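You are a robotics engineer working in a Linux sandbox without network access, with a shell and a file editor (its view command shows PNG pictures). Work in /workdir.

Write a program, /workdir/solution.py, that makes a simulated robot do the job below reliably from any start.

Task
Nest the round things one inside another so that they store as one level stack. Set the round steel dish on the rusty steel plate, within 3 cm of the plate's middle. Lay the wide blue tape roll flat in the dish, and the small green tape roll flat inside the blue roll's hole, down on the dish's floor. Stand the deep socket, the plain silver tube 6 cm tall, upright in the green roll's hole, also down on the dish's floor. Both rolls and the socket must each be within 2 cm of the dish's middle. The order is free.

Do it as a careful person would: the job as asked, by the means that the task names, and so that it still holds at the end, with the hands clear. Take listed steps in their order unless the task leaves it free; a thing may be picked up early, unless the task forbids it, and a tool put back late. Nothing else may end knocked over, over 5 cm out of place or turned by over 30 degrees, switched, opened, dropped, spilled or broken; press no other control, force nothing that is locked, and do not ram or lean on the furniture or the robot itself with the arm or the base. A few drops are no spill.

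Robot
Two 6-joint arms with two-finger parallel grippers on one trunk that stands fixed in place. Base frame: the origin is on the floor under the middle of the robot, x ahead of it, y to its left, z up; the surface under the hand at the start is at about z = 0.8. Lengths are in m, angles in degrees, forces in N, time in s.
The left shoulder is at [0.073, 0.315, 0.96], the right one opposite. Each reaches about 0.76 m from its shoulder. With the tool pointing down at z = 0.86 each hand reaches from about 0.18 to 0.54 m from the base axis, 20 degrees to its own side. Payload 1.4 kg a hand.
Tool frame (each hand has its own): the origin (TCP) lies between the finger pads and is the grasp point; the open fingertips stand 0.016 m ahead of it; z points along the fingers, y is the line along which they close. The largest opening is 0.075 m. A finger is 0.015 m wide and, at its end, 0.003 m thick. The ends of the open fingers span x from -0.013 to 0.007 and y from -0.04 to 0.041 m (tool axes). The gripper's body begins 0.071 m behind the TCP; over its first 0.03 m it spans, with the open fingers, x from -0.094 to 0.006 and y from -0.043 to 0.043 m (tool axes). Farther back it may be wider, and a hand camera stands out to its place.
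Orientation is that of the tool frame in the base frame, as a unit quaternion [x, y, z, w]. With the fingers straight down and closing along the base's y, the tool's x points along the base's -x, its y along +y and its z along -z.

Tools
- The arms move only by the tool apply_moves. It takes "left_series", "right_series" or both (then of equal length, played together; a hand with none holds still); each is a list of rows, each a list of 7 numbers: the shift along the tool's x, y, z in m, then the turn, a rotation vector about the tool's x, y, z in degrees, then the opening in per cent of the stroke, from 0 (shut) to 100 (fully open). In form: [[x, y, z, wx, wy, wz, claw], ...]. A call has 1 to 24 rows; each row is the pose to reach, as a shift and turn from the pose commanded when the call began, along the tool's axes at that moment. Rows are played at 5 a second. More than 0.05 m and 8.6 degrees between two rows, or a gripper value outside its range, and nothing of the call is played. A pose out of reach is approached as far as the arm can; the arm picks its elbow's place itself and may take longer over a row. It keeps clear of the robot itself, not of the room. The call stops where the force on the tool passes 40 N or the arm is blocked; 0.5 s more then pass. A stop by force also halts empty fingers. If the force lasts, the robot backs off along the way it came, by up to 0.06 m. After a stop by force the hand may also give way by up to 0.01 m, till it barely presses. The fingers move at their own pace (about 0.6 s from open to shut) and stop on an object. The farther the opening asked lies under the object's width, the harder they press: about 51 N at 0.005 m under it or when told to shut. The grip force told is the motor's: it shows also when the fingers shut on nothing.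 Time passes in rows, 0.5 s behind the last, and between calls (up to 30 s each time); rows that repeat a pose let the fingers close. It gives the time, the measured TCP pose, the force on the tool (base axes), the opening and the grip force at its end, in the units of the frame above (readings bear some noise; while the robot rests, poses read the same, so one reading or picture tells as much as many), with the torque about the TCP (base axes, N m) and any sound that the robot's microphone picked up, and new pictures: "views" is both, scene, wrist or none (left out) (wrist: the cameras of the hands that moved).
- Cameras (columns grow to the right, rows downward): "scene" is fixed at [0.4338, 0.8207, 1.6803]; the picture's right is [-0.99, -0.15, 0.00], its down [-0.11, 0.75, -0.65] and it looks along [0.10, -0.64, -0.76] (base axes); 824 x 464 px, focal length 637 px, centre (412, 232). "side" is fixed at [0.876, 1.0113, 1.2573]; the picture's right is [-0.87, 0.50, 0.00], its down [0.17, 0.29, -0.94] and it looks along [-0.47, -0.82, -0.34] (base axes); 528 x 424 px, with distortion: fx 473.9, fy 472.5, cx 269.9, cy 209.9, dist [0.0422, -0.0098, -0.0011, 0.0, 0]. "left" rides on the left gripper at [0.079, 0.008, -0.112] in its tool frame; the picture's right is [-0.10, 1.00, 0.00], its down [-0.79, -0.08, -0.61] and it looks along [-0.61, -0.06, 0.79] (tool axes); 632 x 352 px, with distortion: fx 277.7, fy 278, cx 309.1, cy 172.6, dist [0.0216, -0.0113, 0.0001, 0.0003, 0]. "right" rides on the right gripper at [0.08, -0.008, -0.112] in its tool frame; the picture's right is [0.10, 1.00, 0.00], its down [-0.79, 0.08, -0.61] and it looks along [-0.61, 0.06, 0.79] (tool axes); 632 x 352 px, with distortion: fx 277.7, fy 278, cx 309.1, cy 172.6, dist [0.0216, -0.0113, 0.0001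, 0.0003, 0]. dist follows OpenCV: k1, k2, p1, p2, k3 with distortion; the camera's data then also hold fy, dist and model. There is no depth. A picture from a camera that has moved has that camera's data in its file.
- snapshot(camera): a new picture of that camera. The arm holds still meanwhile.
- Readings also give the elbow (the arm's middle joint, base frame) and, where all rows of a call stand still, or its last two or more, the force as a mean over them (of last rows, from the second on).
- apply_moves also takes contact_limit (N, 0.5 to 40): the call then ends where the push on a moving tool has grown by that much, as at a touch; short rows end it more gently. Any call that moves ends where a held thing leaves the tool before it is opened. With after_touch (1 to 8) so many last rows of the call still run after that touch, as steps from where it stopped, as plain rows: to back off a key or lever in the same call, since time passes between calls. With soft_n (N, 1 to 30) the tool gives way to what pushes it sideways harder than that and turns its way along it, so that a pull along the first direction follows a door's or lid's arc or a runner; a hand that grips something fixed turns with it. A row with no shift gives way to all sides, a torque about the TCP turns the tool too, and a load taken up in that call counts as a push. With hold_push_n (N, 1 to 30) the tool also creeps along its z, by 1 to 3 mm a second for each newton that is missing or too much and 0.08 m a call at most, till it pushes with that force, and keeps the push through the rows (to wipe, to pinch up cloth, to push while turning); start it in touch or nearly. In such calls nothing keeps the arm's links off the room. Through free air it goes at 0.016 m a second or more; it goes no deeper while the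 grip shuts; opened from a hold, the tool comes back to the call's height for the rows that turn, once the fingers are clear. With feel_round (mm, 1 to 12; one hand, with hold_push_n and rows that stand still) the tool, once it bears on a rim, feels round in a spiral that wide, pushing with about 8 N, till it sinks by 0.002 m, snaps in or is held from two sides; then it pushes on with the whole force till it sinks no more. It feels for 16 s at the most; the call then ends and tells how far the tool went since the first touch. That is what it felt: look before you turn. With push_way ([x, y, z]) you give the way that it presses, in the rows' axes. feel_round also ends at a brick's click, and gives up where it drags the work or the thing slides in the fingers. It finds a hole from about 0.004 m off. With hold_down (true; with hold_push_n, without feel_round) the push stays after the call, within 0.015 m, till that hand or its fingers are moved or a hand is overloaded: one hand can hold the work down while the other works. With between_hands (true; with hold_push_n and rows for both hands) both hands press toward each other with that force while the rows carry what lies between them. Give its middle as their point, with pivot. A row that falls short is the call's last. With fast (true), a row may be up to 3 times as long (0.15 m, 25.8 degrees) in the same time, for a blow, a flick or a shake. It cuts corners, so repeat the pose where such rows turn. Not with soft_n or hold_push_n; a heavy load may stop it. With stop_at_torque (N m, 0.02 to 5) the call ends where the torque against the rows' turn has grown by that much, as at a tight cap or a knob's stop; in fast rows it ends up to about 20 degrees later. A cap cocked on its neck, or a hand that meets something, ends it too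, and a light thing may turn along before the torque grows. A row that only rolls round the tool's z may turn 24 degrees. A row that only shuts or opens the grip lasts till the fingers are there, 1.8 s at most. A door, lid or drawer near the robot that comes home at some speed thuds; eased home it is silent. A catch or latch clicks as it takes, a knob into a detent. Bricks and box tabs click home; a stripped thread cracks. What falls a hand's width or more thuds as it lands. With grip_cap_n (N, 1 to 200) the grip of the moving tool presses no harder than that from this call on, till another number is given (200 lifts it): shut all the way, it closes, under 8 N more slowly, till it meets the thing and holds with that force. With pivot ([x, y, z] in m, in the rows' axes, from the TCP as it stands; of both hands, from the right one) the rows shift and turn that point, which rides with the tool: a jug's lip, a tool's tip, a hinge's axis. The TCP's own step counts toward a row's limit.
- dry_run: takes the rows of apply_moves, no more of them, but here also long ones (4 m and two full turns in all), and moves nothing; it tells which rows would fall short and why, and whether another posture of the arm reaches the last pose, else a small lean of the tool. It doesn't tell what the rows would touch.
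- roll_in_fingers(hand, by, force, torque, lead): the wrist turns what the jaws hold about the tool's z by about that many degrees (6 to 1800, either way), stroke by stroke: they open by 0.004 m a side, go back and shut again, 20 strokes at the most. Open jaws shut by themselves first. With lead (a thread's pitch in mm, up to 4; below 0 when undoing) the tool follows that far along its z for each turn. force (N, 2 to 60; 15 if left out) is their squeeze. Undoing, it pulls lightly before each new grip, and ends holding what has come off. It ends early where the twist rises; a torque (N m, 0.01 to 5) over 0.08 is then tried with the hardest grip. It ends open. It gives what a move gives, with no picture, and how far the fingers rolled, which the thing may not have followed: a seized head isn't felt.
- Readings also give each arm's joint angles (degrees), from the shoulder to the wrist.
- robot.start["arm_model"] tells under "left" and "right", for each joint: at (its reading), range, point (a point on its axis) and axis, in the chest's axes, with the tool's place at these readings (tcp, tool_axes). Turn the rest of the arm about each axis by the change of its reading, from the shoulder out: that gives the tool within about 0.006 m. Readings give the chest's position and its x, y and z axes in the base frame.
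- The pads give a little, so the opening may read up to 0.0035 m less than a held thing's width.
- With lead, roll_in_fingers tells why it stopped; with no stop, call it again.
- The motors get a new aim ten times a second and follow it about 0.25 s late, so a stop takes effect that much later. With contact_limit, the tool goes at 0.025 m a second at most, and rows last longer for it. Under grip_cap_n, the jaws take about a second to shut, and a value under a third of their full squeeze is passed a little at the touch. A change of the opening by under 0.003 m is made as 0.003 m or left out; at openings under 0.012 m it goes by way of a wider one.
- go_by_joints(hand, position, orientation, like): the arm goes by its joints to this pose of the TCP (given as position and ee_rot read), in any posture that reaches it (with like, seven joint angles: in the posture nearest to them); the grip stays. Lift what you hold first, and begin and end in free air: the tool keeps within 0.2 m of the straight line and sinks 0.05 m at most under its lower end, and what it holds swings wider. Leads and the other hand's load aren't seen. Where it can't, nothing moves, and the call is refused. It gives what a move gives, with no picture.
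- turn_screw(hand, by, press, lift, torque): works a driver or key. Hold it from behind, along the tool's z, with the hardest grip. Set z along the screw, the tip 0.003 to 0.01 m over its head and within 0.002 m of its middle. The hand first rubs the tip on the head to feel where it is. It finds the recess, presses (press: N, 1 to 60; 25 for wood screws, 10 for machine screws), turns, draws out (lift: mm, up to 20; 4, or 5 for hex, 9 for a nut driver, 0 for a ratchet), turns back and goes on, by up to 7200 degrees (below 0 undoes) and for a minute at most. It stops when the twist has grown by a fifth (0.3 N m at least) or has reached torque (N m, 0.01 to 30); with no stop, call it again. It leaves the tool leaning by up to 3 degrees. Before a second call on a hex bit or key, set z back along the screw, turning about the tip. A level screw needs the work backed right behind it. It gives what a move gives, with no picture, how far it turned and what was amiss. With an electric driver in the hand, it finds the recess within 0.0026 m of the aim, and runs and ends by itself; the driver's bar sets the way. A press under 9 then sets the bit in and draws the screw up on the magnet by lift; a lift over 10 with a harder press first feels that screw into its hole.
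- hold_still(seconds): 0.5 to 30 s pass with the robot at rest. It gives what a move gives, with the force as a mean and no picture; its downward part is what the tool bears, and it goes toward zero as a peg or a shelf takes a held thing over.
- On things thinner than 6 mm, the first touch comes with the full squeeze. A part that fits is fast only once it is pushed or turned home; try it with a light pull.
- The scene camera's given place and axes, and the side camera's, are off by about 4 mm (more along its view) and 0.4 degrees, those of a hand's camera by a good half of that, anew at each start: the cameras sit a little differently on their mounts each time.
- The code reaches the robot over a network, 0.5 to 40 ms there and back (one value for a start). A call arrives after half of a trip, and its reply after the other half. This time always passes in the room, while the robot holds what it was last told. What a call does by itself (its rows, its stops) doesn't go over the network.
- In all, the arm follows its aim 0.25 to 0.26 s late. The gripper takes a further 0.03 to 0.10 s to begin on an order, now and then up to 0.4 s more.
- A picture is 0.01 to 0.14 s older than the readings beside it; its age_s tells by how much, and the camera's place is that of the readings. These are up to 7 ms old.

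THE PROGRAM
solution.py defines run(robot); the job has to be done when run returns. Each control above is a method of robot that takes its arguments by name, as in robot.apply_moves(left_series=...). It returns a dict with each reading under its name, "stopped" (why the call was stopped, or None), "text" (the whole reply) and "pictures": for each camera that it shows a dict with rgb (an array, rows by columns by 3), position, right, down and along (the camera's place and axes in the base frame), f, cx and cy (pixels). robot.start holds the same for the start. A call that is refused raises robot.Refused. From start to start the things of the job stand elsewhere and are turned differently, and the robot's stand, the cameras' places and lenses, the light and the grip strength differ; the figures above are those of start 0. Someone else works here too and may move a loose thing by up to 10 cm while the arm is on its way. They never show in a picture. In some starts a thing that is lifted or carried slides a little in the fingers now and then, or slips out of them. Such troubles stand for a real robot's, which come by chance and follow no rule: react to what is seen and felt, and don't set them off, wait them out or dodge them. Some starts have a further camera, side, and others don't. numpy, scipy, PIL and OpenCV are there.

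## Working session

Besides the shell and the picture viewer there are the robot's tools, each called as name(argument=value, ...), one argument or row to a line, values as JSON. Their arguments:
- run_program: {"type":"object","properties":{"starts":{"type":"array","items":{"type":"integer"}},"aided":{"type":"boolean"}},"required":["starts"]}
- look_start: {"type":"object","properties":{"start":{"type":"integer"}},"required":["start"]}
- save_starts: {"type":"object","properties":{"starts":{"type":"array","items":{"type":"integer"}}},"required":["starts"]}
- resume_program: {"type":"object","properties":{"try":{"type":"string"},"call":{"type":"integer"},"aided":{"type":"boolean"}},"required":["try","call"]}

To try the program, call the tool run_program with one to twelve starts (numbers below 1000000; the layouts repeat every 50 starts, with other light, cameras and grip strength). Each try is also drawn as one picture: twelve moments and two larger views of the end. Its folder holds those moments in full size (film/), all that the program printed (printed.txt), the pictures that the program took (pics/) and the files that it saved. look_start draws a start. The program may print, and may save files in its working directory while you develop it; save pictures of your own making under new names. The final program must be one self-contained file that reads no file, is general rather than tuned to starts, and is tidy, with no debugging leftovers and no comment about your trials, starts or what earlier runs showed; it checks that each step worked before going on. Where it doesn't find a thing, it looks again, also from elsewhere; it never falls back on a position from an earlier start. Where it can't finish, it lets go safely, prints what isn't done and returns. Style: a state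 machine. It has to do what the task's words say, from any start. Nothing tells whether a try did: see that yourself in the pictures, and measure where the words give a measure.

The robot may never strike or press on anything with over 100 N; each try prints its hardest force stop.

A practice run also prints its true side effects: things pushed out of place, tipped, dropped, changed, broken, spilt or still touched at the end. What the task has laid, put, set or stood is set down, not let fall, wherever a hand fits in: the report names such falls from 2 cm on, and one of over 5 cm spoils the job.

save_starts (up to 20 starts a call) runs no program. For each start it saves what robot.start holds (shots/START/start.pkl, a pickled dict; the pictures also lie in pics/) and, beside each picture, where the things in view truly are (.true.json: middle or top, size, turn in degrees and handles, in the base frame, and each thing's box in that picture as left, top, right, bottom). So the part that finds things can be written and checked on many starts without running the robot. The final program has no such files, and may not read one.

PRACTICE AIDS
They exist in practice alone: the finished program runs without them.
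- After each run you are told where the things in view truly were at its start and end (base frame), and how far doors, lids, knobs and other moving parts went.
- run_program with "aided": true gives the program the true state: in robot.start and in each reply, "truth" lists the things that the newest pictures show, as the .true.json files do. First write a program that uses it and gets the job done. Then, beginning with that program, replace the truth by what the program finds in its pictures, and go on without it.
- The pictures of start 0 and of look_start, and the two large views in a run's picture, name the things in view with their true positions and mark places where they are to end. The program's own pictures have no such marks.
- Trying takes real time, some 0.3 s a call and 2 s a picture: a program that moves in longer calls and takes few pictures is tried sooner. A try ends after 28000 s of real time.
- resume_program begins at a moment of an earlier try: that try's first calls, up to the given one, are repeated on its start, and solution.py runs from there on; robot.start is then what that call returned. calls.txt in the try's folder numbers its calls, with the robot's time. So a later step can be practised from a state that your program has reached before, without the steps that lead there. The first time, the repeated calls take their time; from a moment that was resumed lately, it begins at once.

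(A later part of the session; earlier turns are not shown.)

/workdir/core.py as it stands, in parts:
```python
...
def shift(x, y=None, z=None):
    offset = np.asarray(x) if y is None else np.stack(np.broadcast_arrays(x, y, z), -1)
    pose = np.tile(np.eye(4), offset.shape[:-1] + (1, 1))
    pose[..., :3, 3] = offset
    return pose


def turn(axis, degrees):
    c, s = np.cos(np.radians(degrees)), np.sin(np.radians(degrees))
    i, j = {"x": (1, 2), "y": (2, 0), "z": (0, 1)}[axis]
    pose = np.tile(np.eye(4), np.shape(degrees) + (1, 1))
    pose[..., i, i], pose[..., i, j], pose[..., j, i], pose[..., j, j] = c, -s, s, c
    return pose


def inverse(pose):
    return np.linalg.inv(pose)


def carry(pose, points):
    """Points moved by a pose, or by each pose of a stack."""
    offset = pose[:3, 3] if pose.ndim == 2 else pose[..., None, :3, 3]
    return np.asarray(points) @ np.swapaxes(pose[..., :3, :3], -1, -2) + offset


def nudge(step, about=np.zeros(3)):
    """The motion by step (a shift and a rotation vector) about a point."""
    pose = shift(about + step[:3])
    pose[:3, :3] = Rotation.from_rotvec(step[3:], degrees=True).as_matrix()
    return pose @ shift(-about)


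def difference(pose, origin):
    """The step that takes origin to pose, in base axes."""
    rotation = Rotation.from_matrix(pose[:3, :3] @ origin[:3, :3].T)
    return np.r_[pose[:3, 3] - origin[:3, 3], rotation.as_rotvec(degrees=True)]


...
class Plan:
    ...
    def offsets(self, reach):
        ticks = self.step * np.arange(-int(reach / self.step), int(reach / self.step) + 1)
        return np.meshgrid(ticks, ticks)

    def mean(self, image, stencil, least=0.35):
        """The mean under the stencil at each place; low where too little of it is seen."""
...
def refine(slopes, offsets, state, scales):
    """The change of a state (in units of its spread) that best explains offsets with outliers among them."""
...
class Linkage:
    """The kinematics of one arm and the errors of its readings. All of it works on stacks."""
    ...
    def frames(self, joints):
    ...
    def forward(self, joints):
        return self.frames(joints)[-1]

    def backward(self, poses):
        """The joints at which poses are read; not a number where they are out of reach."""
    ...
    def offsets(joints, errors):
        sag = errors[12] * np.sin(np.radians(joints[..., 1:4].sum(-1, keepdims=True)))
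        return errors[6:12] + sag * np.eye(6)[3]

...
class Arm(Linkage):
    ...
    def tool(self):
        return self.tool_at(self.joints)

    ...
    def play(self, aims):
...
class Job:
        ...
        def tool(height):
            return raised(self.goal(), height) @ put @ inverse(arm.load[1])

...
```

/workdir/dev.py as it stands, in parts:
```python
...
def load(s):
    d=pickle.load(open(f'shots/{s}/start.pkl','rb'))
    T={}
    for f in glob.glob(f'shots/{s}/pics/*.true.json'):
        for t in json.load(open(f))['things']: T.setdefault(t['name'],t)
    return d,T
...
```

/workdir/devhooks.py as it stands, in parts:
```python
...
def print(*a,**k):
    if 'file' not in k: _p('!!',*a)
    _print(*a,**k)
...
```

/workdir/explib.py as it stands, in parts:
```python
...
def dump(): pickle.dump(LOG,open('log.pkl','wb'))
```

```bash
cd /workdir && cat > cs2.py <<'E'
from fv import *
from scipy.optimize import least_squares
np.set_printoptions(precision=1,suppress=True,linewidth=220)
D=pickle.load(open('v/cal.pkl','rb'))
LK={s:C.Linkage(s) for s in('left','right')}
def torque(L,q):
    """gravity torque per joint, crude masses"""
    fr=L.frames(q);P=[f[...,:3,3] for f in fr]
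    ms=[(1,1.2,(P[1]+P[2])/2),(2,1.0,(P[2]+P[3])/2),(3,.45,P[4]),(4,.4,C.carry(fr[5],[[-.0438,0,-.15]])[...,0,:]),(5,.65,C.carry(fr[5],[[-.04,0,-.1]])[...,0,:])]
    ax=[fr[0][...,:3,2],fr[1][...,:3,1],fr[2][...,:3,1],fr[3][...,:3,1],L.sign*fr[4][...,:3,0],L.sign*fr[5][...,:3,2]]
    org=[P[0],P[1],P[2],P[3],P[4],C.carry(fr[5],[[-.0438,0,-.1667]])[...,0,:]]
    return np.stack([sum((np.cross(c-org[j],[0,0,-9.81*m])*ax[j]).sum(-1) for k,m,c in ms if k>=j) for j in range(6)],-1)
# params: hand shift3, turn3, offsets6, compliance J2..J5 (deg/Nm), 
def corr(L,q,e):
    tq=torque(L,q);off=e[6:12]+tq*np.r_[0,e[12:16],0]
    return L.forward(q+off)@C.nudge(e[:6])@C.inverse(L.forward(q))
SP=np.array([.005]*3+[4]*3+[1]*6+[.1,.15,.4,.4]);N=len(SP)
def cams(d,x,SP=SP,MU=0,corr=corr):
    T=np.array([v['raw'] for v in d['views']]);n=len(SP)
    for k,s in enumerate(LK):
        i=[j for j,v in enumerate(d['views']) if v['side']==s];q=np.array([d['views'][j]['q'] for j in i])
        T[i]=corr(LK[s],q,MU+x[k*n:k*n+n]*SP)@T[i]
    return T
def pack(d,use,cross=True,cap=12):
    W=[];Lc=[];rng=np.random.default_rng(0)
    for (a,b),m in d['M'].items():
        if use[a] and use[b] and (cross or d['views'][a]['side']==d['views'][b]['side']):
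            m=m[rng.permutation(len(m))[:cap]];W.append(np.tile((a,b),(len(m),1)));Lc.append(m)
    return np.vstack(W),np.vstack(Lc)
def gaps(T,W,Lc):
    eye=T[W][...,:3,3];ray=np.einsum('nkij,nkj->nki',T[W][...,:3,:3],Lc);p=eye+ray*((.8-eye[...,2:])/ray[...,2:])
    return (p[:,1]-p[:,0])[:,:2]
def lm(d,use): return [(j,k,m[0],m[1]) for j,v in enumerate(d['views']) if use[j] for k,m in v['marks'].items()]
def lerr(T,Lm): return np.array([C.carry(T[j],p)-t for j,k,p,t in Lm])
def truthfit(d,**kw):
    use=[v['id']<75 for v in d['views']];W,Lc=pack(d,use);Lm=lm(d,use);wl=np.array([[.3 if k=='socket' else 1] for j,k,p,t in Lm])
    def res(x):
        T=cams(d,x,**kw);return np.r_[gaps(T,W,Lc).ravel()/.003,(lerr(T,Lm)*wl).ravel()/.0012,x*.5]
    r=least_squares(res,np.zeros(2*len(kw.get('SP',SP))),loss='soft_l1');T=cams(d,r.x,**kw)
    return r.x,T,np.sqrt((gaps(T,W,Lc)**2).mean(0))*1000,lerr(T,Lm)*1000,Lm
if __name__=='__main__':
    for run,d in D.items():
        x,T,g,le,Lm=truthfit(d);so=np.array([k=='socket' for j,k,p,t in Lm])
        print(run,'gap rms',g,'landmark rms',np.sqrt((le[~so]**2).mean(0)),'mean',le[~so].mean(0),'socket',le[so].round(0).tolist())
        for k in (0,1): e=x[k*N:k*N+N]*SP;print('   ',e[:3]*1000,e[3:6],e[6:12],(e[12:]).round(2).tolist())
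E
time python3 cs2.py
```

```text
runs/009_start0 gap rms [1.1 1.6] landmark rms [6.4 8.4 2. ] mean [-4.9 -7.9 -0.5] socket [[-20.0, -28.0, 15.0], [2.0, -9.0, -1.0]]
    [-2.   2.6 -0.9] [ 0. -0.  2.] [ 1.7 -0.9  0.6 -1.1  1.9 -0.2] [0.04, 0.06, -0.1, -1.31]
    [ 0.2 -0.9 -2.9] [ 0.1 -0.2 -0.2] [-0.6 -0.6  1.3  2.1  1.8 -0. ] [0.05, -0.11, 0.52, 1.11]
runs/009_start1 gap rms [1.5 2.1] landmark rms [13.2  2.6  3. ] mean [-12.3  -1.9  -1.6] socket [[-4.0, -2.0, -5.0], [-1.0, 1.0, -5.0]]
    [ 0.2  2.3 -0. ] [-0.3 -0.3 -1.9] [-0.4 -2.2  0.9  0.9 -1.6  0. ] [0.13, 0.15, 0.26, -0.05]
    [-0.7  1.4  6.8] [-1.1 -0.1  1.5] [-0.2 -0.2 -1.4  4.6  1.1  0.1] [0.08, 0.22, 1.13, 2.77]
runs/009_start10 gap rms [1.4 1.8] landmark rms [7.  2.6 2.9] mean [-6.7  1.9  0.6] socket [[-2.0, -0.0, -2.0], [-4.0, 6.0, -2.0]]
    [0.7 3.3 1.2] [-0.1  0.3  2.6] [ 0.9 -1.   1.3  0.7  2.5 -0.3] [0.07, -0.2, 1.06, -0.64]
    [ 3.5 -0.8  3.6] [-0.1  0.1  0.2] [-0.  -2.1 -1.4  1.1 -0.3 -0. ] [0.12, 0.45, 0.75, 0.78]
runs/009_start23 gap rms [1.2 1.5] landmark rms [9.3 3.5 2.9] mean [-8.7  1.6 -2.3] socket [[1.0, 5.0, -6.0], [-8.0, -3.0, 0.0]]
    [ 4.2  5.  -3. ] [ 0.1 -0.   1.4] [-0.3  0.2 -1.2  2.8  0.  -0.2] [0.02, 0.21, 0.4, -0.1]
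    [-2.8 -1.7  5.2] [ 0.1 -0.3  0.7] [ 0.6 -3.2  1.6 -0.2 -0.1 -0. ] [0.16, 0.08, 0.76, 1.83]
runs/009_start25 gap rms [0.9 1.4] landmark rms [2.4 2.2 2. ] mean [-2.1  0.8  0.6] socket [[2.0, 5.0, -3.0], [2.0, 4.0, -1.0], [-1.0, 4.0, -0.0]]
    [ 0.6  1.5 -2.1] [ 0.  -0.1  1.8] [ 0.2 -0.7  1.   0.1  0.7 -0.2] [0.07, -0.09, 0.34, -0.75]
    [ 0.9  0.8 -3.4] [0.9 0.1 1.7] [ 0.4 -1.3  2.6 -1.2  1.6  0.1] [0.08, -0.26, 0.55, -0.37]
runs/009_start5 gap rms [1.1 1.3] landmark rms [ 3.4 10.2  3. ] mean [ 2.7 -9.7 -2.5] socket [[-4.0, -7.0, -3.0], [4.0, -14.0, -3.0], [6.0, -7.0, -6.0], [9.0, -2.0, -5.0]]
    [1.1 3.6 8.9] [-0.1 -0.1 -1.3] [ 0.6 -4.5  2.2 -3.3 -1.9 -0. ] [0.23, -0.04, 0.71, 2.92]
    [-0.2 -1.6  1.7] [-0.2  0.2 -2.7] [-0.2 -1.9  0.5 -0.9  1.5 -0.2] [0.12, 0.09, 0.48, -0.14]
real	0m7.031s
user	0m12.642s
sys	0m0.173s
```

```bash
cd /workdir && cat > cs3.py <<'E'
"""free bundle: true camera poses"""
from cs2 import *
from scipy.sparse import lil_matrix
from scipy.spatial.transform import Rotation as R
def apply(T0,x):
    x=x.reshape(-1,6);T=T0.copy();T[:,:3,3]+=x[:,:3]*.001;T[:,:3,:3]=R.from_rotvec(x[:,3:]*.2,degrees=True).as_matrix()@T0[:,:3,:3];return T
for run,d in D.items():
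    use=[v['id']<75 for v in d['views']];x,T0,*_=truthfit(d);W,Lc=pack(d,use,cap=25);Lm=[l for l in lm(d,use) if l[1]!='socket'];n=len(T0)
    rng_=np.linalg.norm(Lc,axis=-1).mean(1)[:,None]
    def res(x):
        T=apply(T0,x);return np.r_[(gaps(T,W,Lc)/rng_).ravel()/.002,(lerr(T,Lm)).ravel()/.0003,x*.03]
    S=lil_matrix((2*len(W)+3*len(Lm)+6*n,6*n))
    for i,(a,b) in enumerate(W): S[2*i:2*i+2,6*a:6*a+6]=1;S[2*i:2*i+2,6*b:6*b+6]=1
    for i,l in enumerate(Lm): S[2*len(W)+3*i:2*len(W)+3*i+3,6*l[0]:6*l[0]+6]=1
    for i in range(6*n): S[2*len(W)+3*len(Lm)+i,i]=1
    from scipy.optimize._numdiff import approx_derivative,group_columns
    G=group_columns(S);x=np.zeros(6*n)
    for it in range(10):
        r=res(x);J=approx_derivative(res,x,sparsity=(S,G)).toarray();w=1/(1+(r/(30 if it<4 else 3))**2)
        x-=np.linalg.solve(J.T@(J*w[:,None]),J.T@(w*r))
    T=apply(T0,x);le=lerr(T,Lm)*1000
    print(run,'gap rms',np.sqrt((gaps(T,W,Lc)**2).mean(0))*1000,'landmark rms',np.sqrt((le**2).mean(0)),'mean',le.mean(0),{k:le[[l[1]==k for l in Lm]].mean(0) for k in set(l[1] for l in Lm)})
    cnt=np.bincount(W.ravel(),minlength=n)
    for v,t,c in zip(d['views'],T,cnt): v['true']=t;v['cnt']=c
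pickle.dump(D,open('v/cal.pkl','wb'))
E
time python3 cs3.py
cat > cs4.py <<'E'
from cs2 import *
for run in ('runs/009_start1','runs/009_start5'):
  d=D[run];PL,_=pickle.load(open(run+'/play.pkl','rb'))
  for s,L in LK.items():
    V=[v for v in d['views'] if v['side']==s and v['cnt']>60]
    q=np.array([v['q'] for v in V]);tool=np.array([v['true']@C.inverse(v['raw'])@L.forward(v['q']) for v in V])
    def dq(e): return L.backward(tool@C.inverse(C.nudge(e*[.001,.001,.001,1,1,1])))-q
    e=least_squares(lambda e:np.r_[(dq(e)-dq(e).mean(0)).ravel(),e*.05],np.zeros(6)).x
    print(run,s,'hand',e)
    for v,a,t in zip(V,dq(e),torque(L,q)):
        p=[p for p in PL if p['side']==s and p['n']<v['id']][-1]
        print('  ',v['id'],'q',v['q'].round(),'dq',a,'tq',t[1:],'dir',''.join('+-'[int(x<0)] for x in p['aims'][-1]-p['aims'][len(p['aims'])*3//4]))
E
python3 cs4.py
```

```text
runs/009_start0 gap rms [0.2 0.6] landmark rms [3.3 3.1 2.1] mean [ 0.7  0.4 -0.9] {'blue roll': array([-3. ,  0.1,  0.1]), 'rusty plate': array([ 2.8,  0.8, -2.4]), 'green roll': array([ 2.4, -0.7, -0.6]), 'steel dish': array([-0.6,  0.1,  1.1])}
runs/009_start1 gap rms [0.3 0.8] landmark rms [4.8 1.2 2.6] mean [ 1.  -0.  -0.8] {'blue roll': array([-0.2, -0.9,  0.2]), 'rusty plate': array([ 2.6,  0.1, -2.2]), 'green roll': array([ 1.2,  0.6, -0.9]), 'steel dish': array([-1.8,  0.5,  1.5])}
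runs/009_start10 gap rms [0.2 0.6] landmark rms [1.7 0.8 1.4] mean [ 0.4  0.  -0.4] {'blue roll': array([-0.3, -0.3, -0.1]), 'rusty plate': array([ 1. ,  0. , -1.5]), 'green roll': array([ 1.7, -0.2,  0.1]), 'steel dish': array([-1. ,  0.3,  1.3])}
runs/009_start23 gap rms [0.3 0.7] landmark rms [2.7 3.1 2.2] mean [ 1.1 -0.5 -1.3] {'blue roll': array([-0.2, -0.5, -0.2]), 'rusty plate': array([ 2.2, -0.9, -2.4]), 'green roll': array([ 2.3,  0.2, -0.7]), 'steel dish': array([-1. ,  0.4,  0.6])}
runs/009_start25 gap rms [0.2 0.6] landmark rms [1.2 2.1 1.7] mean [ 0.1  0.4 -1. ] {'blue roll': array([-0.6, -0.4, -0.3]), 'rusty plate': array([ 1.1,  1. , -2.6]), 'green roll': array([ 0.8,  0.5, -0.9]), 'steel dish': array([-1.6,  0.5,  1. ])}
runs/009_start5 gap rms [0.2 0.6] landmark rms [1.3 1.1 1.3] mean [ 0.2  0.1 -0.6] {'blue roll': array([-0.4, -0.3,  0.2]), 'rusty plate': array([ 1.1,  0.2, -1.7]), 'green roll': array([ 2.3, -0.8, -0.6]), 'steel dish': array([-1.4,  0.3,  0.9])}
runs/009_start1 left hand [-6.2  2.1 -0.7  0.1 -0.4 -1.6]
   25 q [-6. 26. 90. 54. 90. -0.] dq [-0.9 -0.1  0.3  1.  -1.5  0.3] tq [ 8.6  5.1  0.3  0.  -0. ] dir ++--+-
   27 q [  6.  39.  68.  74.  90. -39.] dq [-1.4  0.  -0.   0.8 -1.3 -0.2] tq [10.   4.9 -0.  -0.  -0. ] dir ++-++-
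   30 q [ 36.  15. 112.  32. 112.  43.] dq [-0.7  0.3  0.7  0.4 -0.9  0.3] tq [ 7.2  5.1  0.5 -0.2  0. ] dir +-+-++
   32 q [12. 42. 63. 75. 90. 39.] dq [-0.3  0.1 -0.2  1.2 -1.1  0.6] tq [10.3  4.9 -0.   0.   0. ] dir -+-+--
   34 q [18. 46. 56. 78. 90.  0.] dq [-1.  -0.5  1.   0.4 -1.   0.1] tq [10.7  4.9 -0.   0.  -0. ] dir ++-+--
   36 q [29. 32. 82. 51. 90. -0.] dq [-1.  -0.3  1.2  0.5 -0.9 -0. ] tq [ 9.5  5.3  0.4 -0.   0. ] dir ++++++
   38 q [ 9.  9. 99. 61. 91. -2.] dq [-0.8 -0.3  0.7  0.8 -1.3 -0. ] tq [ 6.5  5.2  0.3 -0.   0. ] dir --+++-
   40 q [ 16.  -9. 114.  55.  99.  19.] dq [-0.8 -0.5  1.1  0.5 -1.2  0.2] tq [ 4.3  5.5  0.5 -0.1  0. ] dir +-+-++
   42 q [ 10. -19. 112.  66.  92.  -2.] dq [-1.2 -0.8  1.2  0.5 -1.5 -0.3] tq [ 2.7  5.4  0.5 -0.   0. ] dir ---+--
   44 q [10. 55. 44. 59. 91. -2.] dq [-0.9  0.1  0.3  1.  -1.2  0.2] tq [12.1  5.5  0.5 -0.   0. ] dir ++--+-
   46 q [ 18.  42.  53.  70. 103.  35.] dq [-0.6 -0.   0.5  0.9 -1.4  0.4] tq [10.6  5.3  0.4 -0.1  0. ] dir +-++++
   48 q [ 10.   9. 117.  13.  92.  -2.] dq [-0.8  0.2  0.7  0.5 -1.5  0. ] tq [ 6.9  5.6  1.  -0.   0. ] dir --+---
   50 q [40. 39. 63. 68. 91. -2.] dq [-1.  -0.7  1.9  0.3 -0.6  0. ] tq [10.2  5.2  0.3 -0.   0. ] dir ++-+-+
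   52 q [45. 18. 91. 51. 98. 17.] dq [-0.8 -0.5  1.6  0.4 -0.7 -0. ] tq [ 7.9  5.4  0.5 -0.1  0. ] dir +-+-++
   54 q [ 51.  20. 100.  36. 110.  35.] dq [-0.8 -0.1  1.4  0.2 -0.9 -0.1] tq [ 8.1  5.3  0.6 -0.1  0. ] dir +++-++
runs/009_start1 right hand [-7.1  2.8 -5.2 -1.   0.3 -2.1]
   9 q [17. 20. 98. 52. 90.  0.] dq [-1.   2.6 -0.7  2.8  1.5  3.1] tq [ 7.8  5.   0.2  0.  -0. ] dir ++-+++
   11 q [ 17.  43.  61.  76.  90. -39.] dq [-1.1  2.6 -1.9  3.3  1.4  2.7] tq [10.4  4.9 -0.  -0.   0. ] dir -+-++-
   13 q [ 14.  17. 110.  32.  68. -43.] dq [-1.   4.1 -1.7  2.7  1.   2.9] tq [ 7.4  5.1  0.5  0.2 -0. ] dir --+---
   15 q [ 19.  12. 122.  12.  90.   0.] dq [-1.4  4.4 -1.5  2.   0.5  2.8] tq [ 6.8  5.2  0.9 -0.   0. ] dir +-+-++
   17 q [ 33.  23. 102.  34. 111.  42.] dq [-1.3  3.5 -1.4  2.7  0.8  2.9] tq [ 8.3  5.2  0.6 -0.1 -0. ] dir ++-+++
   19 q [22. 49. 50. 80. 90. 39.] dq [ 0.1  3.  -2.5  4.5  1.6  3.9] tq [11.   4.9 -0.   0.  -0. ] dir -+-+--
   21 q [37. 43. 63. 59. 90. -0.] dq [-1.3  2.1 -0.2  3.1  1.3  2.7] tq [10.8  5.3  0.4  0.  -0. ] dir +-+-+-
   63 q [37. 33. 71. 61. 89. -3.] dq [-1.5  1.8  0.4  2.9  1.3  2.5] tq [9.7 5.3 0.4 0.  0. ] dir ++-++-
   65 q [ 32.  13.  97.  46.  83. -22.] dq [-1.6  2.5  0.2  2.4  0.8  2.2] tq [7.3 5.5 0.6 0.  0. ] dir --+---
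   67 q [ 49.  16. 105.  31. 109.  35.] dq [-1.9  2.6  0.5  1.6  0.5  2.1] tq [ 7.7  5.4  0.7 -0.1 -0. ] dir +++-++
   69 q [13. 24. 87. 54. 90. -3.] dq [-0.5  2.8 -0.9  3.   1.3  3.3] tq [8.5 5.3 0.4 0.  0. ] dir -+-+--
   71 q [ 13.   1. 123.  21.  90.  -3.] dq [-0.9  4.3 -0.7  1.3  0.5  3.1] tq [ 5.7  5.5  0.9 -0.   0. ] dir ++++++
   73 q [ 22.  -4. 106.  54.  98.  19.] dq [-1.2  2.4  1.1  1.3  0.8  2.8] tq [ 5.   5.6  0.6 -0.1 -0. ] dir +--+++
runs/009_start5 left hand [12.   5.2  0.3 -0.6 -0.4 -4. ]
   27 q [-6. 24. 93. 53. 89. -1.] dq [-1.1 -1.   0.4 -2.9 -2.6 -3.5] tq [ 8.3  5.1  0.3  0.  -0. ] dir ++----
   29 q [  6.  37.  71.  72.  90. -39.] dq [ 0.3 -2.3  3.3 -4.3 -2.  -2. ] tq [ 9.7  4.9 -0.  -0.  -0. ] dir ++-++-
   32 q [ 31.  14. 114.  31. 111.  43.] dq [-1.  -2.1  1.1 -3.  -2.6 -3.7] tq [ 7.   5.1  0.6 -0.2 -0. ] dir +-+-++
   34 q [13. 39. 67. 74. 90. 39.] dq [-1.2 -1.7  2.7 -4.9 -2.3 -3.9] tq [10.   4.9 -0.   0.   0. ] dir -+-+--
   36 q [18. 43. 61. 76. 90.  0.] dq [-0.2 -1.6  2.7 -4.5 -2.3 -2.6] tq [10.4  4.9 -0.   0.  -0. ] dir ++-+--
   38 q [30. 30. 84. 51. 90. -0.] dq [ 0.3 -1.2  0.9 -2.9 -1.9 -2.3] tq [ 9.3  5.3  0.4 -0.   0. ] dir ++++++
   40 q [ 3. 17. 90. 67. 92. -1.] dq [-0.5 -1.   0.7 -3.2 -2.6 -3.2] tq [ 7.5  5.1  0.2 -0.   0. ] dir --+++-
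   42 q [  9.  -1. 107.  58.  99.  19.] dq [-1.4 -1.3  0.1 -2.7 -2.9 -3.9] tq [ 5.2  5.3  0.4 -0.1  0. ] dir +-+-++
   44 q [  2. -11. 108.  68.  92.  -1.] dq [-0.9 -1.  -0.3 -2.3 -2.6 -3.5] tq [ 3.7  5.3  0.4 -0.   0. ] dir --++--
   46 q [14. 42. 70. 31. 91. -2.] dq [-0.3 -2.4  2.3 -3.1 -2.1 -2.9] tq [11.2  5.8  0.9 -0.   0. ] dir ++--++
   48 q [41. 46. 55. 63. 92. -1.] dq [ 0.7 -1.3  1.8 -3.5 -1.6 -1.9] tq [11.1  5.4  0.4 -0.   0. ] dir ++-+++
   50 q [ 35.  26.  88.  42.  81. -20.] dq [ 1.5 -1.8  1.3 -2.6 -1.  -1.7] tq [9.  5.5 0.6 0.1 0. ] dir --+---
   52 q [ 52.  38.  52.  79. 105.  38.] dq [ 0.2 -1.   1.2 -3.5 -2.  -2.4] tq [10.   5.1  0.3 -0.1  0. ] dir ++-+++
runs/009_start5 right hand [-0.3  0.5  2.6 -0.   0.2 -0.4]
   9 q [11. 21. 97. 52. 90. -0.] dq [ 0.7 -1.1  0.8 -0.6  1.4 -1.8] tq [ 7.8  5.   0.2 -0.   0. ] dir ++-++-
   11 q [ 17.  41.  65.  75.  90. -39.] dq [ 0.6 -0.9  0.8 -0.9  1.3 -1.9] tq [10.2  4.9 -0.  -0.  -0. ] dir ++-+--
   13 q [  3.  17. 110.  32.  69. -43.] dq [ 0.8 -1.2  1.  -0.6  1.6 -2. ] tq [7.4 5.1 0.5 0.2 0. ] dir --+---
   15 q [ 20.  10. 124.  11.  90.   0.] dq [ 0.9 -1.2  0.9 -0.5  1.7 -1.9] tq [ 6.5  5.2  0.9 -0.   0. ] dir +-+-++
   17 q [ 34.  21. 105.  33. 111.  42.] dq [ 1.1 -0.8  0.5 -0.3  1.9 -1.6] tq [ 8.   5.2  0.6 -0.2 -0. ] dir ++-+++
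   19 q [23. 46. 55. 78. 90. 39.] dq [ 1.1 -1.   1.2 -1.2  1.7 -1.8] tq [10.7  4.9 -0.   0.   0. ] dir -+-+--
   21 q [28. 55. 39. 86. 90.  0.] dq [ 0.7 -0.6  0.6 -0.9  1.5 -1.8] tq [11.4  4.9 -0.   0.  -0. ] dir ++-++-
   23 q [37. 41. 67. 57. 90. -0.] dq [ 0.7 -0.4  0.4 -0.6  1.6 -2. ] tq [10.6  5.3  0.4  0.  -0. ] dir ++++++
   60 q [26. 37. 66. 68. 89.  3.] dq [ 0.8 -0.9  0.8 -0.9  1.6 -1.9] tq [10.   5.2  0.2  0.  -0. ] dir ++-+-+
   62 q [31. 16. 94. 52. 96. 22.] dq [ 1.  -0.8  0.4 -0.5  1.8 -1.7] tq [ 7.6  5.4  0.5 -0.  -0. ] dir +-+-++
   64 q [ 14.  19. 103.  36.  69. -34.] dq [ 0.9 -1.   0.8 -0.7  1.6 -2. ] tq [ 7.8  5.3  0.6  0.1 -0. ] dir -++---
   66 q [ 4. 32. 75. 64. 89.  3.] dq [ 0.9 -1.3  1.5 -1.1  1.3 -2. ] tq [ 9.4  5.2  0.2  0.  -0. ] dir -+-+++
   68 q [ 4. 18. 78. 75. 89.  3.] dq [ 1.  -1.3  1.1 -0.8  1.3 -1.9] tq [ 7.6  5.1  0.2  0.  -0. ] dir ++++++
   70 q [ 11.   3. 100.  58.  96.  24.] dq [ 0.8 -1.4  1.  -0.6  1.4 -1.9] tq [ 5.9  5.4  0.5 -0.  -0. ] dir +-+-++
real	0m22.126s
user	0m33.942s
sys	0m0.317s
```

```bash
cd /workdir && cat > cs5.py <<'E'
from cs2 import *
import time
BIAS={'rusty plate':-.0021,'steel dish':.0012}
def fixb(v,k,p):  # remove the size bias: scale along the ray
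    h=(v['true'][2,3]-.81);return p*(1+BIAS.get(k,0)/h)
def off13(L,q,e): return L.offsets(q,e)
def solve(d,SP,MU,lash,useL,cross,sxy,model='old',cap=10,sz=.0015):
    V=d['views'];use=[v['survey'] for v in V];W,Lc=pack(d,use,cross,cap);n=len(SP);iv=np.flatnonzero(use)
    raw=np.array([v['raw'] for v in V]);Q=np.array([v['q'] for v in V]);side=np.array([v['side']=='right' for v in V])
    Lm=[(j,k,fixb(V[j],k,p),t) for j,k,p,t in lm(d,use) if k!='socket'];rng_=np.linalg.norm(Lc,axis=-1).mean(1)[:,None]
    tg=np.array([np.r_[d['fixed'][k][:2,3],t[2]] if k in d['fixed'] else t for j,k,p,t in Lm]);has=np.array([k in d['fixed'] for j,k,p,t in Lm])
    wl=np.c_[has/sxy,has/sxy,np.ones(len(Lm))/sz]/np.sqrt(len(Lm)/np.array([1.,1.,3]))
    J_=np.array([l[0] for l in Lm]);P_=np.array([l[2] for l in Lm])
    def cam(x):
        play=np.zeros(Q.shape);play[iv]=x[2*n:].reshape(-1,6)*lash;T=raw.copy()
        for k,(s,L) in enumerate(LK.items()):
            i=side==k;e=MU+x[k*n:k*n+n]*SP
            off=L.offsets(Q[i],e) if model=='old' else e[6:12]+torque(L,Q[i])*np.r_[0,e[12:16],0]
            T[i]=L.forward(Q[i]+off+play[i])@C.nudge(e[:6])@C.inverse(L.forward(Q[i]))@raw[i]
        return T
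    def res(x):
        T=cam(x);r=(gaps(T,W,Lc)/rng_).ravel()/.003
        return np.r_[r,((np.einsum('nij,nj->ni',T[J_,:3,:3],P_)+T[J_,:3,3]-tg)*wl).ravel()] if useL else r
    x=np.zeros(2*n+6*len(iv))
    for sc in (60,20,8,4,3):
        r=res(x);J=np.array([(r-res(x+dl))*1e3 for dl in 1e-3*np.eye(len(x))]).T;x+=C.refine(J*2**.5,r*2**.5,x,(sc,sc))
    x[2*n:]=0;return x,cam(x)
def ev(name,**kw):
    E=[];S=[];A=[];X=[];t=time.time()
    for run,d in D.items():
        x,T=solve(d,**kw);V=d['views'];use=[not v['survey'] and v['id']<75 for v in V];X.append(x[:2*len(kw['SP'])].reshape(2,-1)*kw['SP']+kw['MU'])
        for j,k,p,t_ in lm(d,use): (S if k=='socket' else E).append((C.carry(T[j],fixb(V[j],k,p) if k!='socket' else p)-t_)*1000)
        A+=[C.difference(T[j],v['true'])[3:] for j,v in enumerate(V) if use[j] and v['cnt']>60]
    E,S,A=map(np.array,(E,S,A));S=S[np.abs(S).max(1)<27]
    print(f'{name:28s} rms',np.sqrt((E**2).mean(0)),'mean',E.mean(0),'max',np.abs(E).max(0),'| socket rms',np.sqrt((S**2).mean(0)),'mean',S.mean(0),'| ang',np.sqrt((A**2).mean(0)).round(2).tolist(),'%.0fs'%(time.time()-t));return np.vstack(X)
if __name__=='__main__':
    S0=C.ERROR_SPREAD;base=dict(SP=S0,MU=0,lash=0,useL=0,cross=0,sxy=.006)
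    ev('old',**base)
    ev('lash',**dict(base,lash=.3))
    ev('lash cross',**dict(base,lash=.3,cross=1))
    ev('lash landmarks',**dict(base,lash=.3,useL=1))
    X=ev('lash cross landmarks',**dict(base,lash=.3,cross=1,useL=1));print(X*np.r_[[1000]*3,[1]*10])
    ev('same no xy',**dict(base,lash=.3,cross=1,useL=1,sxy=1))
E
time python3 cs5.py
```

```text
old                          rms [9.6 5.8 3.2] mean [-4.5 -1.1  2.5] max [21.6 13.6  9. ] | socket rms [5.8 6.2 5.4] mean [-0.1 -0.7  2.5] | ang [0.51, 0.39, 0.45] 2s
lash                         rms [7.4 6.2 1.9] mean [-1.2  0.1  0.3] max [17.7 15.7  4.9] | socket rms [6.9 6.2 4.9] mean [ 3.8 -0.4  2.5] | ang [0.42, 0.28, 0.53] 2s
lash cross                   rms [6.7 6.2 2. ] mean [-0.6 -0.7  0.4] max [15.9 16.   5.9] | socket rms [8.4 8.  5.3] mean [ 4.1 -1.7  3.4] | ang [0.41, 0.19, 0.56] 2s
lash landmarks               rms [7.1 5.8 1.6] mean [-1.2 -0.1  0.2] max [17.4 14.9  4.4] | socket rms [6.8 6.  4.9] mean [ 3.5 -0.5  2.7] | ang [0.41, 0.28, 0.5] 2s
lash cross landmarks         rms [6.6 5.9 1.8] mean [-0.6 -0.8  0.4] max [15.5 15.1  5.3] | socket rms [8.3 7.7 5.3] mean [ 4.  -1.8  3.3] | ang [0.41, 0.19, 0.55] 2s
[[-3.2  2.2  0.8  0.  -0.2  2.   1.2 -0.2  0.3 -0.8  2.  -0.   0.1]
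 [-1.4 -1.6 -2.2  0.3 -0.   0.3  0.1  0.4  0.1  1.8  2.2 -0.  -0. ]
 [ 0.1  2.9 -1.7  0.3 -0.6 -1.8  0.   0.1  0.3  0.9 -0.9  0.   0.2]
 [ 0.3  3.5  5.4 -0.4  0.4  2.3 -0.3  0.3  0.4  3.7  0.9  0.   0.2]
 [ 1.2  3.3  2.2 -0.1 -0.2  3.1  0.4  0.   0.1 -0.1  2.9 -0.   0. ]
 [ 0.9  0.4  0.  -0.   0.3  0.7  0.1  0.2 -0.1  0.5 -0.2  0.   0.1]
 [ 1.9  4.8 -2.  -0.2 -0.   1.8 -0.4  0.   0.2  2.2 -0.1 -0.   0.1]
 [-0.9 -1.   1.7 -0.2 -0.6  0.7  0.4 -0.3  0.6  0.1  0.3  0.   0.1]
 [-0.1  1.8 -1.  -0.5 -0.4  2.1 -0.   0.2 -0.1 -0.   0.4 -0.   0. ]
 [-0.6  0.2  2.   0.9 -0.   1.9  0.3 -0.2 -0.2 -0.3  1.8  0.   0.1]
 [ 1.3  3.3  3.6  0.3 -0.3 -1.   0.3 -0.5 -0.  -2.8 -1.4 -0.   0.2]
 [-1.9 -1.7  1.6 -0.   0.  -2.7 -0.4 -0.1  0.1 -0.8  1.4 -0.   0.1]]
same no xy                   rms [6.8 6.2 1.8] mean [-0.6 -0.7  0.4] max [15.7 15.7  5.2] | socket rms [8.4 7.8 5.3] mean [ 4.1 -1.8  3.3] | ang [0.41, 0.19, 0.56] 2s
real	0m13.434s
user	0m26.167s
sys	0m0.094s
```

```bash
cd /workdir && cat > cs6.py <<'E'
from cs5 import *
import copy
def truthsolve(SP,MU,lash,model):
    X=[]
    for run,d in D.items():
        d=copy.deepcopy(d)
        for v in d['views']: v['survey']=v['id']<75 and v['cnt']>60
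        d['fixed']=d['truth'];x,T=solve(d,SP,MU,lash,1,1,.0003,model,cap=5,sz=.0005)
        X.append(x[:2*len(SP)].reshape(2,-1)*SP+MU);use=[v['survey'] for v in d['views']]
        le=np.array([(C.carry(T[j],fixb(d['views'][j],k,p))-t_)*1000 for j,k,p,t_ in lm(d,use) if k!='socket']);print(run,np.sqrt((le**2).mean(0)),le.mean(0))
    X=np.vstack(X);X[:,:3]*=1000;return X
SP=np.array([.0025]*3+[.3]*3+[1,1,1,2.5,2.5,2.5]+[.1,.15,.4,.4])
X=truthsolve(SP,0,.3,'new');np.set_printoptions(precision=2);print(X);print(X.mean(0));print(X.std(0))
for run,d in D.items(): print(run,{k:((v[:2,3]-d['truth'][k][:2,3])*1000).round().tolist() for k,v in d['fixed'].items()})
E
python3 cs6.py
```

```text
runs/009_start0 [2.3 3.4 1.2] [ 0.2 -0.  -0.1]
runs/009_start1 [5.  3.  2.4] [-2.3 -0.6 -0.2]
runs/009_start10 [2.5 2.7 1.7] [-0.7  1.2  0.7]
runs/009_start23 [3.1 3.6 1.5] [-1.3  0.5  0.1]
runs/009_start25 [1.5 1.8 1.5] [ 0.1  0.4 -0.1]
runs/009_start5 [2.6 2.5 2.1] [ 1.7 -1.1 -0.2]
[[-2.45  0.79  1.77 -0.06 -0.14  0.02  1.   -0.79  0.21 -0.71  2.08 -1.94  0.05  0.01  0.24 -0.03]
 [-3.54 -0.98 -2.01 -0.   -0.03  0.01  0.37  1.01 -0.46  2.01  2.33  0.04 -0.01  0.01 -0.22 -0.09]
 [-2.52  3.81 -0.33  0.27 -0.28 -0.06 -0.59  0.1  -0.26  0.79 -0.92  1.61 -0.    0.1  -0.02 -0.03]
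 [-4.25  1.28  3.37 -0.6   0.32  0.01 -0.53  2.52 -1.3   4.04  0.91  1.62 -0.08  0.07 -0.54  0.06]
 [ 0.3   0.9   3.54 -0.19 -0.07  0.03  1.33  0.14 -0.3  -0.    2.86 -2.64 -0.02  0.08  0.07 -0.06]
 [ 2.42 -0.2  -0.93 -0.04  0.02  0.01 -0.43  0.06  0.04  0.6  -0.23  0.33  0.    0.07  0.08  0.01]
 [ 0.44  3.24 -1.67  0.01  0.02 -0.01 -0.29  0.97 -0.78  2.55 -0.03 -1.99 -0.04  0.03 -0.29  0.04]
 [-0.55 -1.72  1.49 -0.14 -0.29  0.03  0.1  -0.62  0.29 -0.34  0.46  0.57  0.03  0.08  0.16  0.02]
 [ 0.65 -0.29 -0.1  -0.1  -0.2   0.03  0.38 -0.46  0.23 -0.2   0.69 -1.91  0.05  0.03  0.17 -0.02]
 [ 0.45 -0.3  -0.25  0.23 -0.05  0.04  0.84 -0.35  0.18 -0.61  2.49  2.35  0.04  0.01  0.27  0.03]
 [ 7.94  5.06  1.34  0.05 -0.39 -0.07 -0.16 -2.09  1.21 -3.37 -1.35  1.16  0.05  0.05  0.81  0.18]
 [-0.34  1.09  2.09  0.02  0.07 -0.05  0.72 -0.93  0.24 -0.8   1.51 -2.3   0.05  0.02  0.3   0.05]]
[-0.12  1.06  0.69 -0.05 -0.09 -0.    0.23 -0.04 -0.06  0.33  0.9  -0.26  0.01  0.05  0.09  0.01]
[3.07 1.95 1.77 0.21 0.18 0.04 0.62 1.11 0.6  1.82 1.32 1.72 0.04 0.03 0.33 0.07]
runs/009_start0 {'blue roll': [-2.0, -9.0], 'green roll': [2.0, -6.0], 'steel dish': [1.0, -3.0], 'rusty plate': [-0.0, -7.0]}
runs/009_start1 {'blue roll': [5.0, -4.0], 'green roll': [4.0, -2.0], 'steel dish': [5.0, -3.0], 'rusty plate': [5.0, -3.0], 'socket': [5.0, -1.0]}
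runs/009_start10 {'blue roll': [-4.0, -8.0], 'green roll': [-2.0, -3.0], 'steel dish': [-3.0, -2.0], 'rusty plate': [-4.0, -6.0], 'socket': [-2.0, -3.0]}
runs/009_start23 {'blue roll': [-10.0, -2.0], 'green roll': [-11.0, -1.0], 'steel dish': [1.0, 1.0], 'rusty plate': [-9.0, -1.0], 'socket': [-6.0, -2.0]}
runs/009_start25 {'blue roll': [3.0, 2.0], 'green roll': [0.0, -7.0], 'steel dish': [1.0, 2.0], 'socket': [11.0, 0.0]}
runs/009_start5 {'blue roll': [-2.0, -1.0], 'green roll': [-5.0, -1.0], 'steel dish': [-4.0, -3.0], 'rusty plate': [-1.0, -3.0], 'socket': [-3.0, 0.0]}
```

```bash
cd /workdir && cat > cs7.py <<'E'
from cs5 import *
import copy
SP=np.array([.0025]*3+[.3]*3+[1.5,2,2,2.5,2.5,2.5]+[.05,.05,.3,.3])
Qs=np.array([[0,26.8,93.2,59.7,90,0],[20,20,100,50,90,0],[30,45,60,60,90,0],[10,60,45,45,90,0],[10,40,50,15,90,0.],[0,-18,120,58,90,0]])
for run,d in D.items():
    d=copy.deepcopy(d)
    for v in d['views']: v['survey']=v['id']<75 and v['cnt']>60
    d['fixed']=d['truth'];x,T=solve(d,SP,0,.3,1,1,.0002,'new',cap=5,sz=.0003)
    for k,(s,L) in enumerate(LK.items()):
        e=x[k*16:k*16+16]*SP;m=d['err'][s][1]
        off=e[6:12]+torque(L,Qs)*np.r_[0,e[12:16],0]
        t=L.forward(Qs+off)@C.nudge(e[:6]);p=(t@C.shift(m))[:,:3,3]-L.forward(Qs)[:,:3,3]
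        loc=np.einsum('nij,nj->ni',C.turn('z',-L.sign*Qs[:,0])[:,:3,:3],p)*1000
        print(run[-7:],s[0],'off',off[0],'hand+mount',(e[:3]+m)*1000,'mount',m*1000,' '.join(str(a.round().astype(int)) for a in loc))
E
python3 cs7.py
```

```text
_start0 l off [ 1.  -0.4  0.3 -0.7  2.1 -1.9] hand+mount [ 0.8  0.4 -0. ] mount [ 3.4 -0.3 -2. ] [1 2 1] [1 2 1] [1 0 1] [ 1 -2  1] [ 0 -3  1] [1 4 1]
_start0 r off [ 0.4  1.1 -0.6  2.   2.3 -0. ] hand+mount [-6.1  1.  -0.4] mount [-2.4  2.1  1.9] [-1 -4 -2] [ 0 -3 -2] [-1 -3 -4] [-2 -2 -6] [ 1 -1 -7] [ 0 -4  0]
_start1 l off [-0.7  0.2  0.1  0.8 -0.9  1.6] hand+mount [-1.2 -0.1 -0.2] mount [ 2.  -3.6  0.1] [-3  0 -1] [-3  0 -1] [-3  2 -2] [-3  3 -2] [-1  4 -4] [-3 -1 -1]
_start1 r off [-0.6  2.3 -1.5  4.1  1.   1.4] hand+mount [-6.4 -1.6 -0.6] mount [-1.6 -2.6 -3.2] [-6 -7 -4] [-5 -7 -6] [-6 -8 -9] [ -7 -10 -12] [  1 -10 -17] [-3 -6 -3]
start10 l off [ 1.3 -0.1  0.1 -0.   2.8 -2.6] hand+mount [-0.3 -0.3  1.6] mount [-0.5 -1.  -2.3] [ 0  2 -1] [ 0  2 -1] [ 0 -1 -1] [ 1 -4  0] [ 1 -5  0] [ 0  5 -2]
start10 r off [-0.5  0.2  0.4  0.5 -0.2  0.2] hand+mount [-1.4 -0.2 -0.8] mount [-3.7  0.2  0.5] [-3 -2 -1] [-3 -2 -1] [-3 -3 -2] [-3 -4 -3] [-1 -5 -6] [-3 -1 -2]
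start23 l off [-0.3  0.8 -0.9  2.6 -0.  -2.1] hand+mount [-3.2 -0.6  0.8] mount [-3.4 -4.   2.3] [-4  2  0] [-4  2 -1] [-4  3 -2] [-4  4 -4] [ 0  4 -6] [-3  2 -1]
start23 r off [-0.  -0.3  0.6 -0.3  0.4  0.6] hand+mount [ 1.   0.8 -1. ] mount [ 1.7  2.4 -2.4] [-3  0  0] [-3  0  0] [-2  0  0] [-3  0 -1] [-2  0 -3] [-3  0 -1]
start25 l off [ 0.4 -0.1  0.5 -0.2  0.7 -1.9] hand+mount [-1.4  0.6 -0.3] mount [-2.   1.  -0.2] [ 0  2 -1] [0 2 0] [ 0  1 -1] [ 0  0 -2] [ 0  0 -2] [0 3 0]
start25 r off [ 0.9 -0.1  0.3 -0.7  2.5  2.4] hand+mount [ 1.2  1.6 -1.3] mount [ 0.7  1.9 -0.8] [0 1 0] [0 1 0] [0 3 0] [-1  5 -1] [-1  6 -2] [0 0 1]
_start5 l off [-0.2 -1.8  1.8 -3.4 -1.4  1.1] hand+mount [ 6.5  0.3 -0.1] mount [-1.5 -4.9 -1.3] [ 1 -4  2] [ 0 -3  2] [ 1 -3  5] [ 2 -3  7] [-3 -2  8] [-1 -4 -1]
_start5 r off [ 0.8 -0.6  0.4 -0.8  1.5 -2.2] hand+mount [-0.2  1.2  1.7] mount [ 0.1  0.1 -0.4] [2 0 0] [2 0 0] [2 2 0] [2 3 1] [1 4 3] [ 1 -2  0]
```

```bash
cd /workdir && cat > cs8.py <<'E'
from cs5 import *
NOM=np.array([10,25,93,55,90,0.])
def solve2(d,SP,lash,useL,cross,stcp,cap=10,sz=.0015,sg=.003,MU=0):
    V=d['views'];use=[v['survey'] for v in V];W,Lc=pack(d,use,cross,cap);n=len(SP);iv=np.flatnonzero(use)
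    raw=np.array([v['raw'] for v in V]);Q=np.array([v['q'] for v in V]);side=np.array([v['side']=='right' for v in V])
    Lm=[(j,k,fixb(V[j],k,p),t) for j,k,p,t in lm(d,use) if k!='socket'];rng_=np.linalg.norm(Lc,axis=-1).mean(1)[:,None]
    J_=np.array([l[0] for l in Lm]);P_=np.array([l[2] for l in Lm]);Z=np.array([l[3][2] for l in Lm])
    def hand(L,q,e,play=0): return L.forward(q+L.offsets(q,e)+play)@C.nudge(e[:6])@C.shift(-d['err'][L.side][1])
    for s,L in LK.items(): L.side=s
    def cam(x):
        play=np.zeros(Q.shape);play[iv]=x[2*n:].reshape(-1,6)*lash;T=raw.copy()
        for k,(s,L) in enumerate(LK.items()):
            i=side==k;T[i]=hand(L,Q[i],MU+x[k*n:k*n+n]*SP,play[i])@C.inverse(L.forward(Q[i]))@raw[i]
        return T
    def res(x):
        T=cam(x);r=(gaps(T,W,Lc)/rng_).ravel()/sg
        t=np.concatenate([((hand(L,NOM,MU+x[k*n:k*n+n]*SP)@C.shift(d['err'][s][1]))[:3,3]-L.forward(NOM)[:3,3])/stcp for k,(s,L) in enumerate(LK.items())])
        z=((np.einsum('nij,nj->ni',T[J_,:3,:3],P_)+T[J_,:3,3])[:,2]-Z)/sz*useL
        return np.r_[r,z],t
    x=np.zeros(2*n+6*len(iv));m=len(x) if lash else 2*n
    for sc in (60,20,8,4,3):
        r,t=res(x);Jr,Jt=np.zeros((len(r),len(x))),np.zeros((6,len(x)))
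        for i in range(m):
            a,b=res(x+1e-3*np.eye(len(x))[i]);Jr[:,i]=(a-r)*1e3;Jt[:,i]=(b-t)*1e3
        w=1/(1+(r/sc)**2)**2
        x-=np.linalg.solve(Jr.T@(Jr*w[:,None])+Jt.T@Jt+np.eye(len(x)),Jr.T@(w*r)+Jt.T@t+x)
    x[2*n:]=0;return x,cam(x)
def ev(name,**kw):
    E=[];S=[];A=[];X=[];t=time.time()
    for run,d in D.items():
        x,T=solve2(d,**kw);V=d['views'];use=[not v['survey'] and v['id']<75 for v in V]
        for j,k,p,t_ in lm(d,use): (S if k=='socket' else E).append((C.carry(T[j],fixb(V[j],k,p) if k!='socket' else p)-t_)*1000)
        A+=[C.difference(T[j],v['true'])[3:] for j,v in enumerate(V) if use[j] and v['cnt']>60]
    E,S,A=map(np.array,(E,S,A));S=S[np.abs(S).max(1)<20]
    print(f'{name:24s} rms',np.sqrt((E**2).mean(0)),'mean',E.mean(0),'max',np.abs(E).max(0),'| socket',len(S),np.sqrt((S**2).mean(0)),'mean',S.mean(0),'| ang',np.sqrt((A**2).mean(0)).round(2).tolist(),'%.0fs'%(time.time()-t))
if __name__=='__main__':
    SP=np.array([.004,.0015,.0015]+[.3]*3+[1,1.5,1,2.5,2.5,2.5]+[.4]);b=dict(SP=SP,lash=0,useL=0,cross=0,stcp=.003)
    ev('tcp',**b);ev('tcp sg.01',**dict(b,sg=.01));ev('tcp sg.03',**dict(b,sg=.03));ev('tcp sg.03 1.5mm',**dict(b,sg=.03,stcp=.0015))
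    ev('tcp lash',**dict(b,lash=.3));ev('tcp lash 1.5mm',**dict(b,lash=.3,stcp=.0015));ev('tcp lash cross',**dict(b,lash=.3,cross=1));ev('tcp lash cross L',**dict(b,lash=.3,cross=1,useL=1));ev('tcp sg.03 cross',**dict(b,sg=.03,cross=1));ev('tcp sg.03 L',**dict(b,sg=.03,useL=1))
    for l in ([.4,.1,.1,.3,.3,.3],[.3,.1,.1,.1,.1,.1],[.15]*6): ev('lash'+str(l[:4]),**dict(b,lash=np.array(l)))
E
python3 cs8.py
```

```text
tcp                      rms [10.1  2.3  3.1] mean [-5.1 -0.7  2.3] max [22.4  6.1  9.3] | socket 14 [5.5 3.9 2.7] mean [-0.5  1.5  1.6] | ang [0.52, 0.39, 0.55] 1s
tcp sg.01                rms [9.5 2.2 2.8] mean [-4.8 -0.1  1.9] max [21.5  7.5  8.3] | socket 14 [5.2 4.1 2.7] mean [0.  1.7 1.7] | ang [0.52, 0.41, 0.53] 1s
tcp sg.03                rms [7.4 3.1 2.2] mean [-3.5  0.8  0.6] max [17.2 10.3  6.4] | socket 14 [4.3 4.8 2.4] mean [1.5 1.7 1. ] | ang [0.54, 0.62, 0.65] 1s
tcp sg.03 1.5mm          rms [5.6 4.3 2.5] mean [-2.4  1.3  0.3] max [14.1 13.6  7.2] | socket 14 [4.2 6.3 2.7] mean [2.  2.1 0.4] | ang [0.54, 0.72, 0.87] 1s
tcp lash                 rms [5.2 3.3 2. ] mean [-0.7  0.6  0.2] max [15.1 11.5  5.5] | socket 14 [5.1 5.3 2.5] mean [3.7 1.3 1.6] | ang [0.4, 0.27, 0.46] 3s
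tcp lash 1.5mm           rms [3.5 4.3 2.7] mean [0.  1.  0.7] max [11.8 14.5  8.6] | socket 14 [4.9 6.7 3.1] mean [3.6 1.6 1.9] | ang [0.43, 0.34, 0.57] 3s
tcp lash cross           rms [4.6 4.9 2. ] mean [-0.2 -0.5  0.3] max [12.4 10.6  6.6] | socket 14 [6.4 2.9 3. ] mean [ 5.1 -0.1  2.4] | ang [0.41, 0.2, 0.43] 4s
tcp lash cross L         rms [4.8 4.8 2.1] mean [-0.4 -0.6  0.5] max [12.5 10.5  6.8] | socket 14 [6.4 2.7 3. ] mean [ 5.  -0.1  2.5] | ang [0.42, 0.2, 0.43] 4s
tcp sg.03 cross          rms [7.  4.8 2.1] mean [-3.7 -1.  -0.4] max [14.2 11.3  6.8] | socket 14 [5.2 4.5 2.7] mean [ 2.5 -0.  -0.8] | ang [0.3, 0.63, 0.52] 1s
tcp sg.03 L              rms [7.5 2.8 1.8] mean [-3.4  0.7  0. ] max [18.1 10.   5.5] | socket 14 [4.6 4.8 2. ] mean [1.7 2.1 0.6] | ang [0.45, 0.66, 0.67] 1sTraceback (most recent call last):
  File "/workdir/cs8.py", line 40, in <module>
    for l in ([.4,.1,.1,.3,.3,.3],[.3,.1,.1,.1,.1,.1],[.15]*6): ev('lash'+str(l[:4]),**dict(b,lash=np.array(l)))
                                                                ~~^^^^^^^^^^^^^^^^^^^^^^^^^^^^^^^^^^^^^^^^^^^^^^
  File "/workdir/cs8.py", line 31, in ev
    x,T=solve2(d,**kw);V=d['views'];use=[not v['survey'] and v['id']<75 for v in V]
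        ~~~~~~^^^^^^^^
  File "/workdir/cs8.py", line 20, in solve2
    x=np.zeros(2*n+6*len(iv));m=len(x) if lash else 2*n
                                          ^^^^
ValueError: The truth value of an array with more than one element is ambiguous. Use a.any() or a.all()
```

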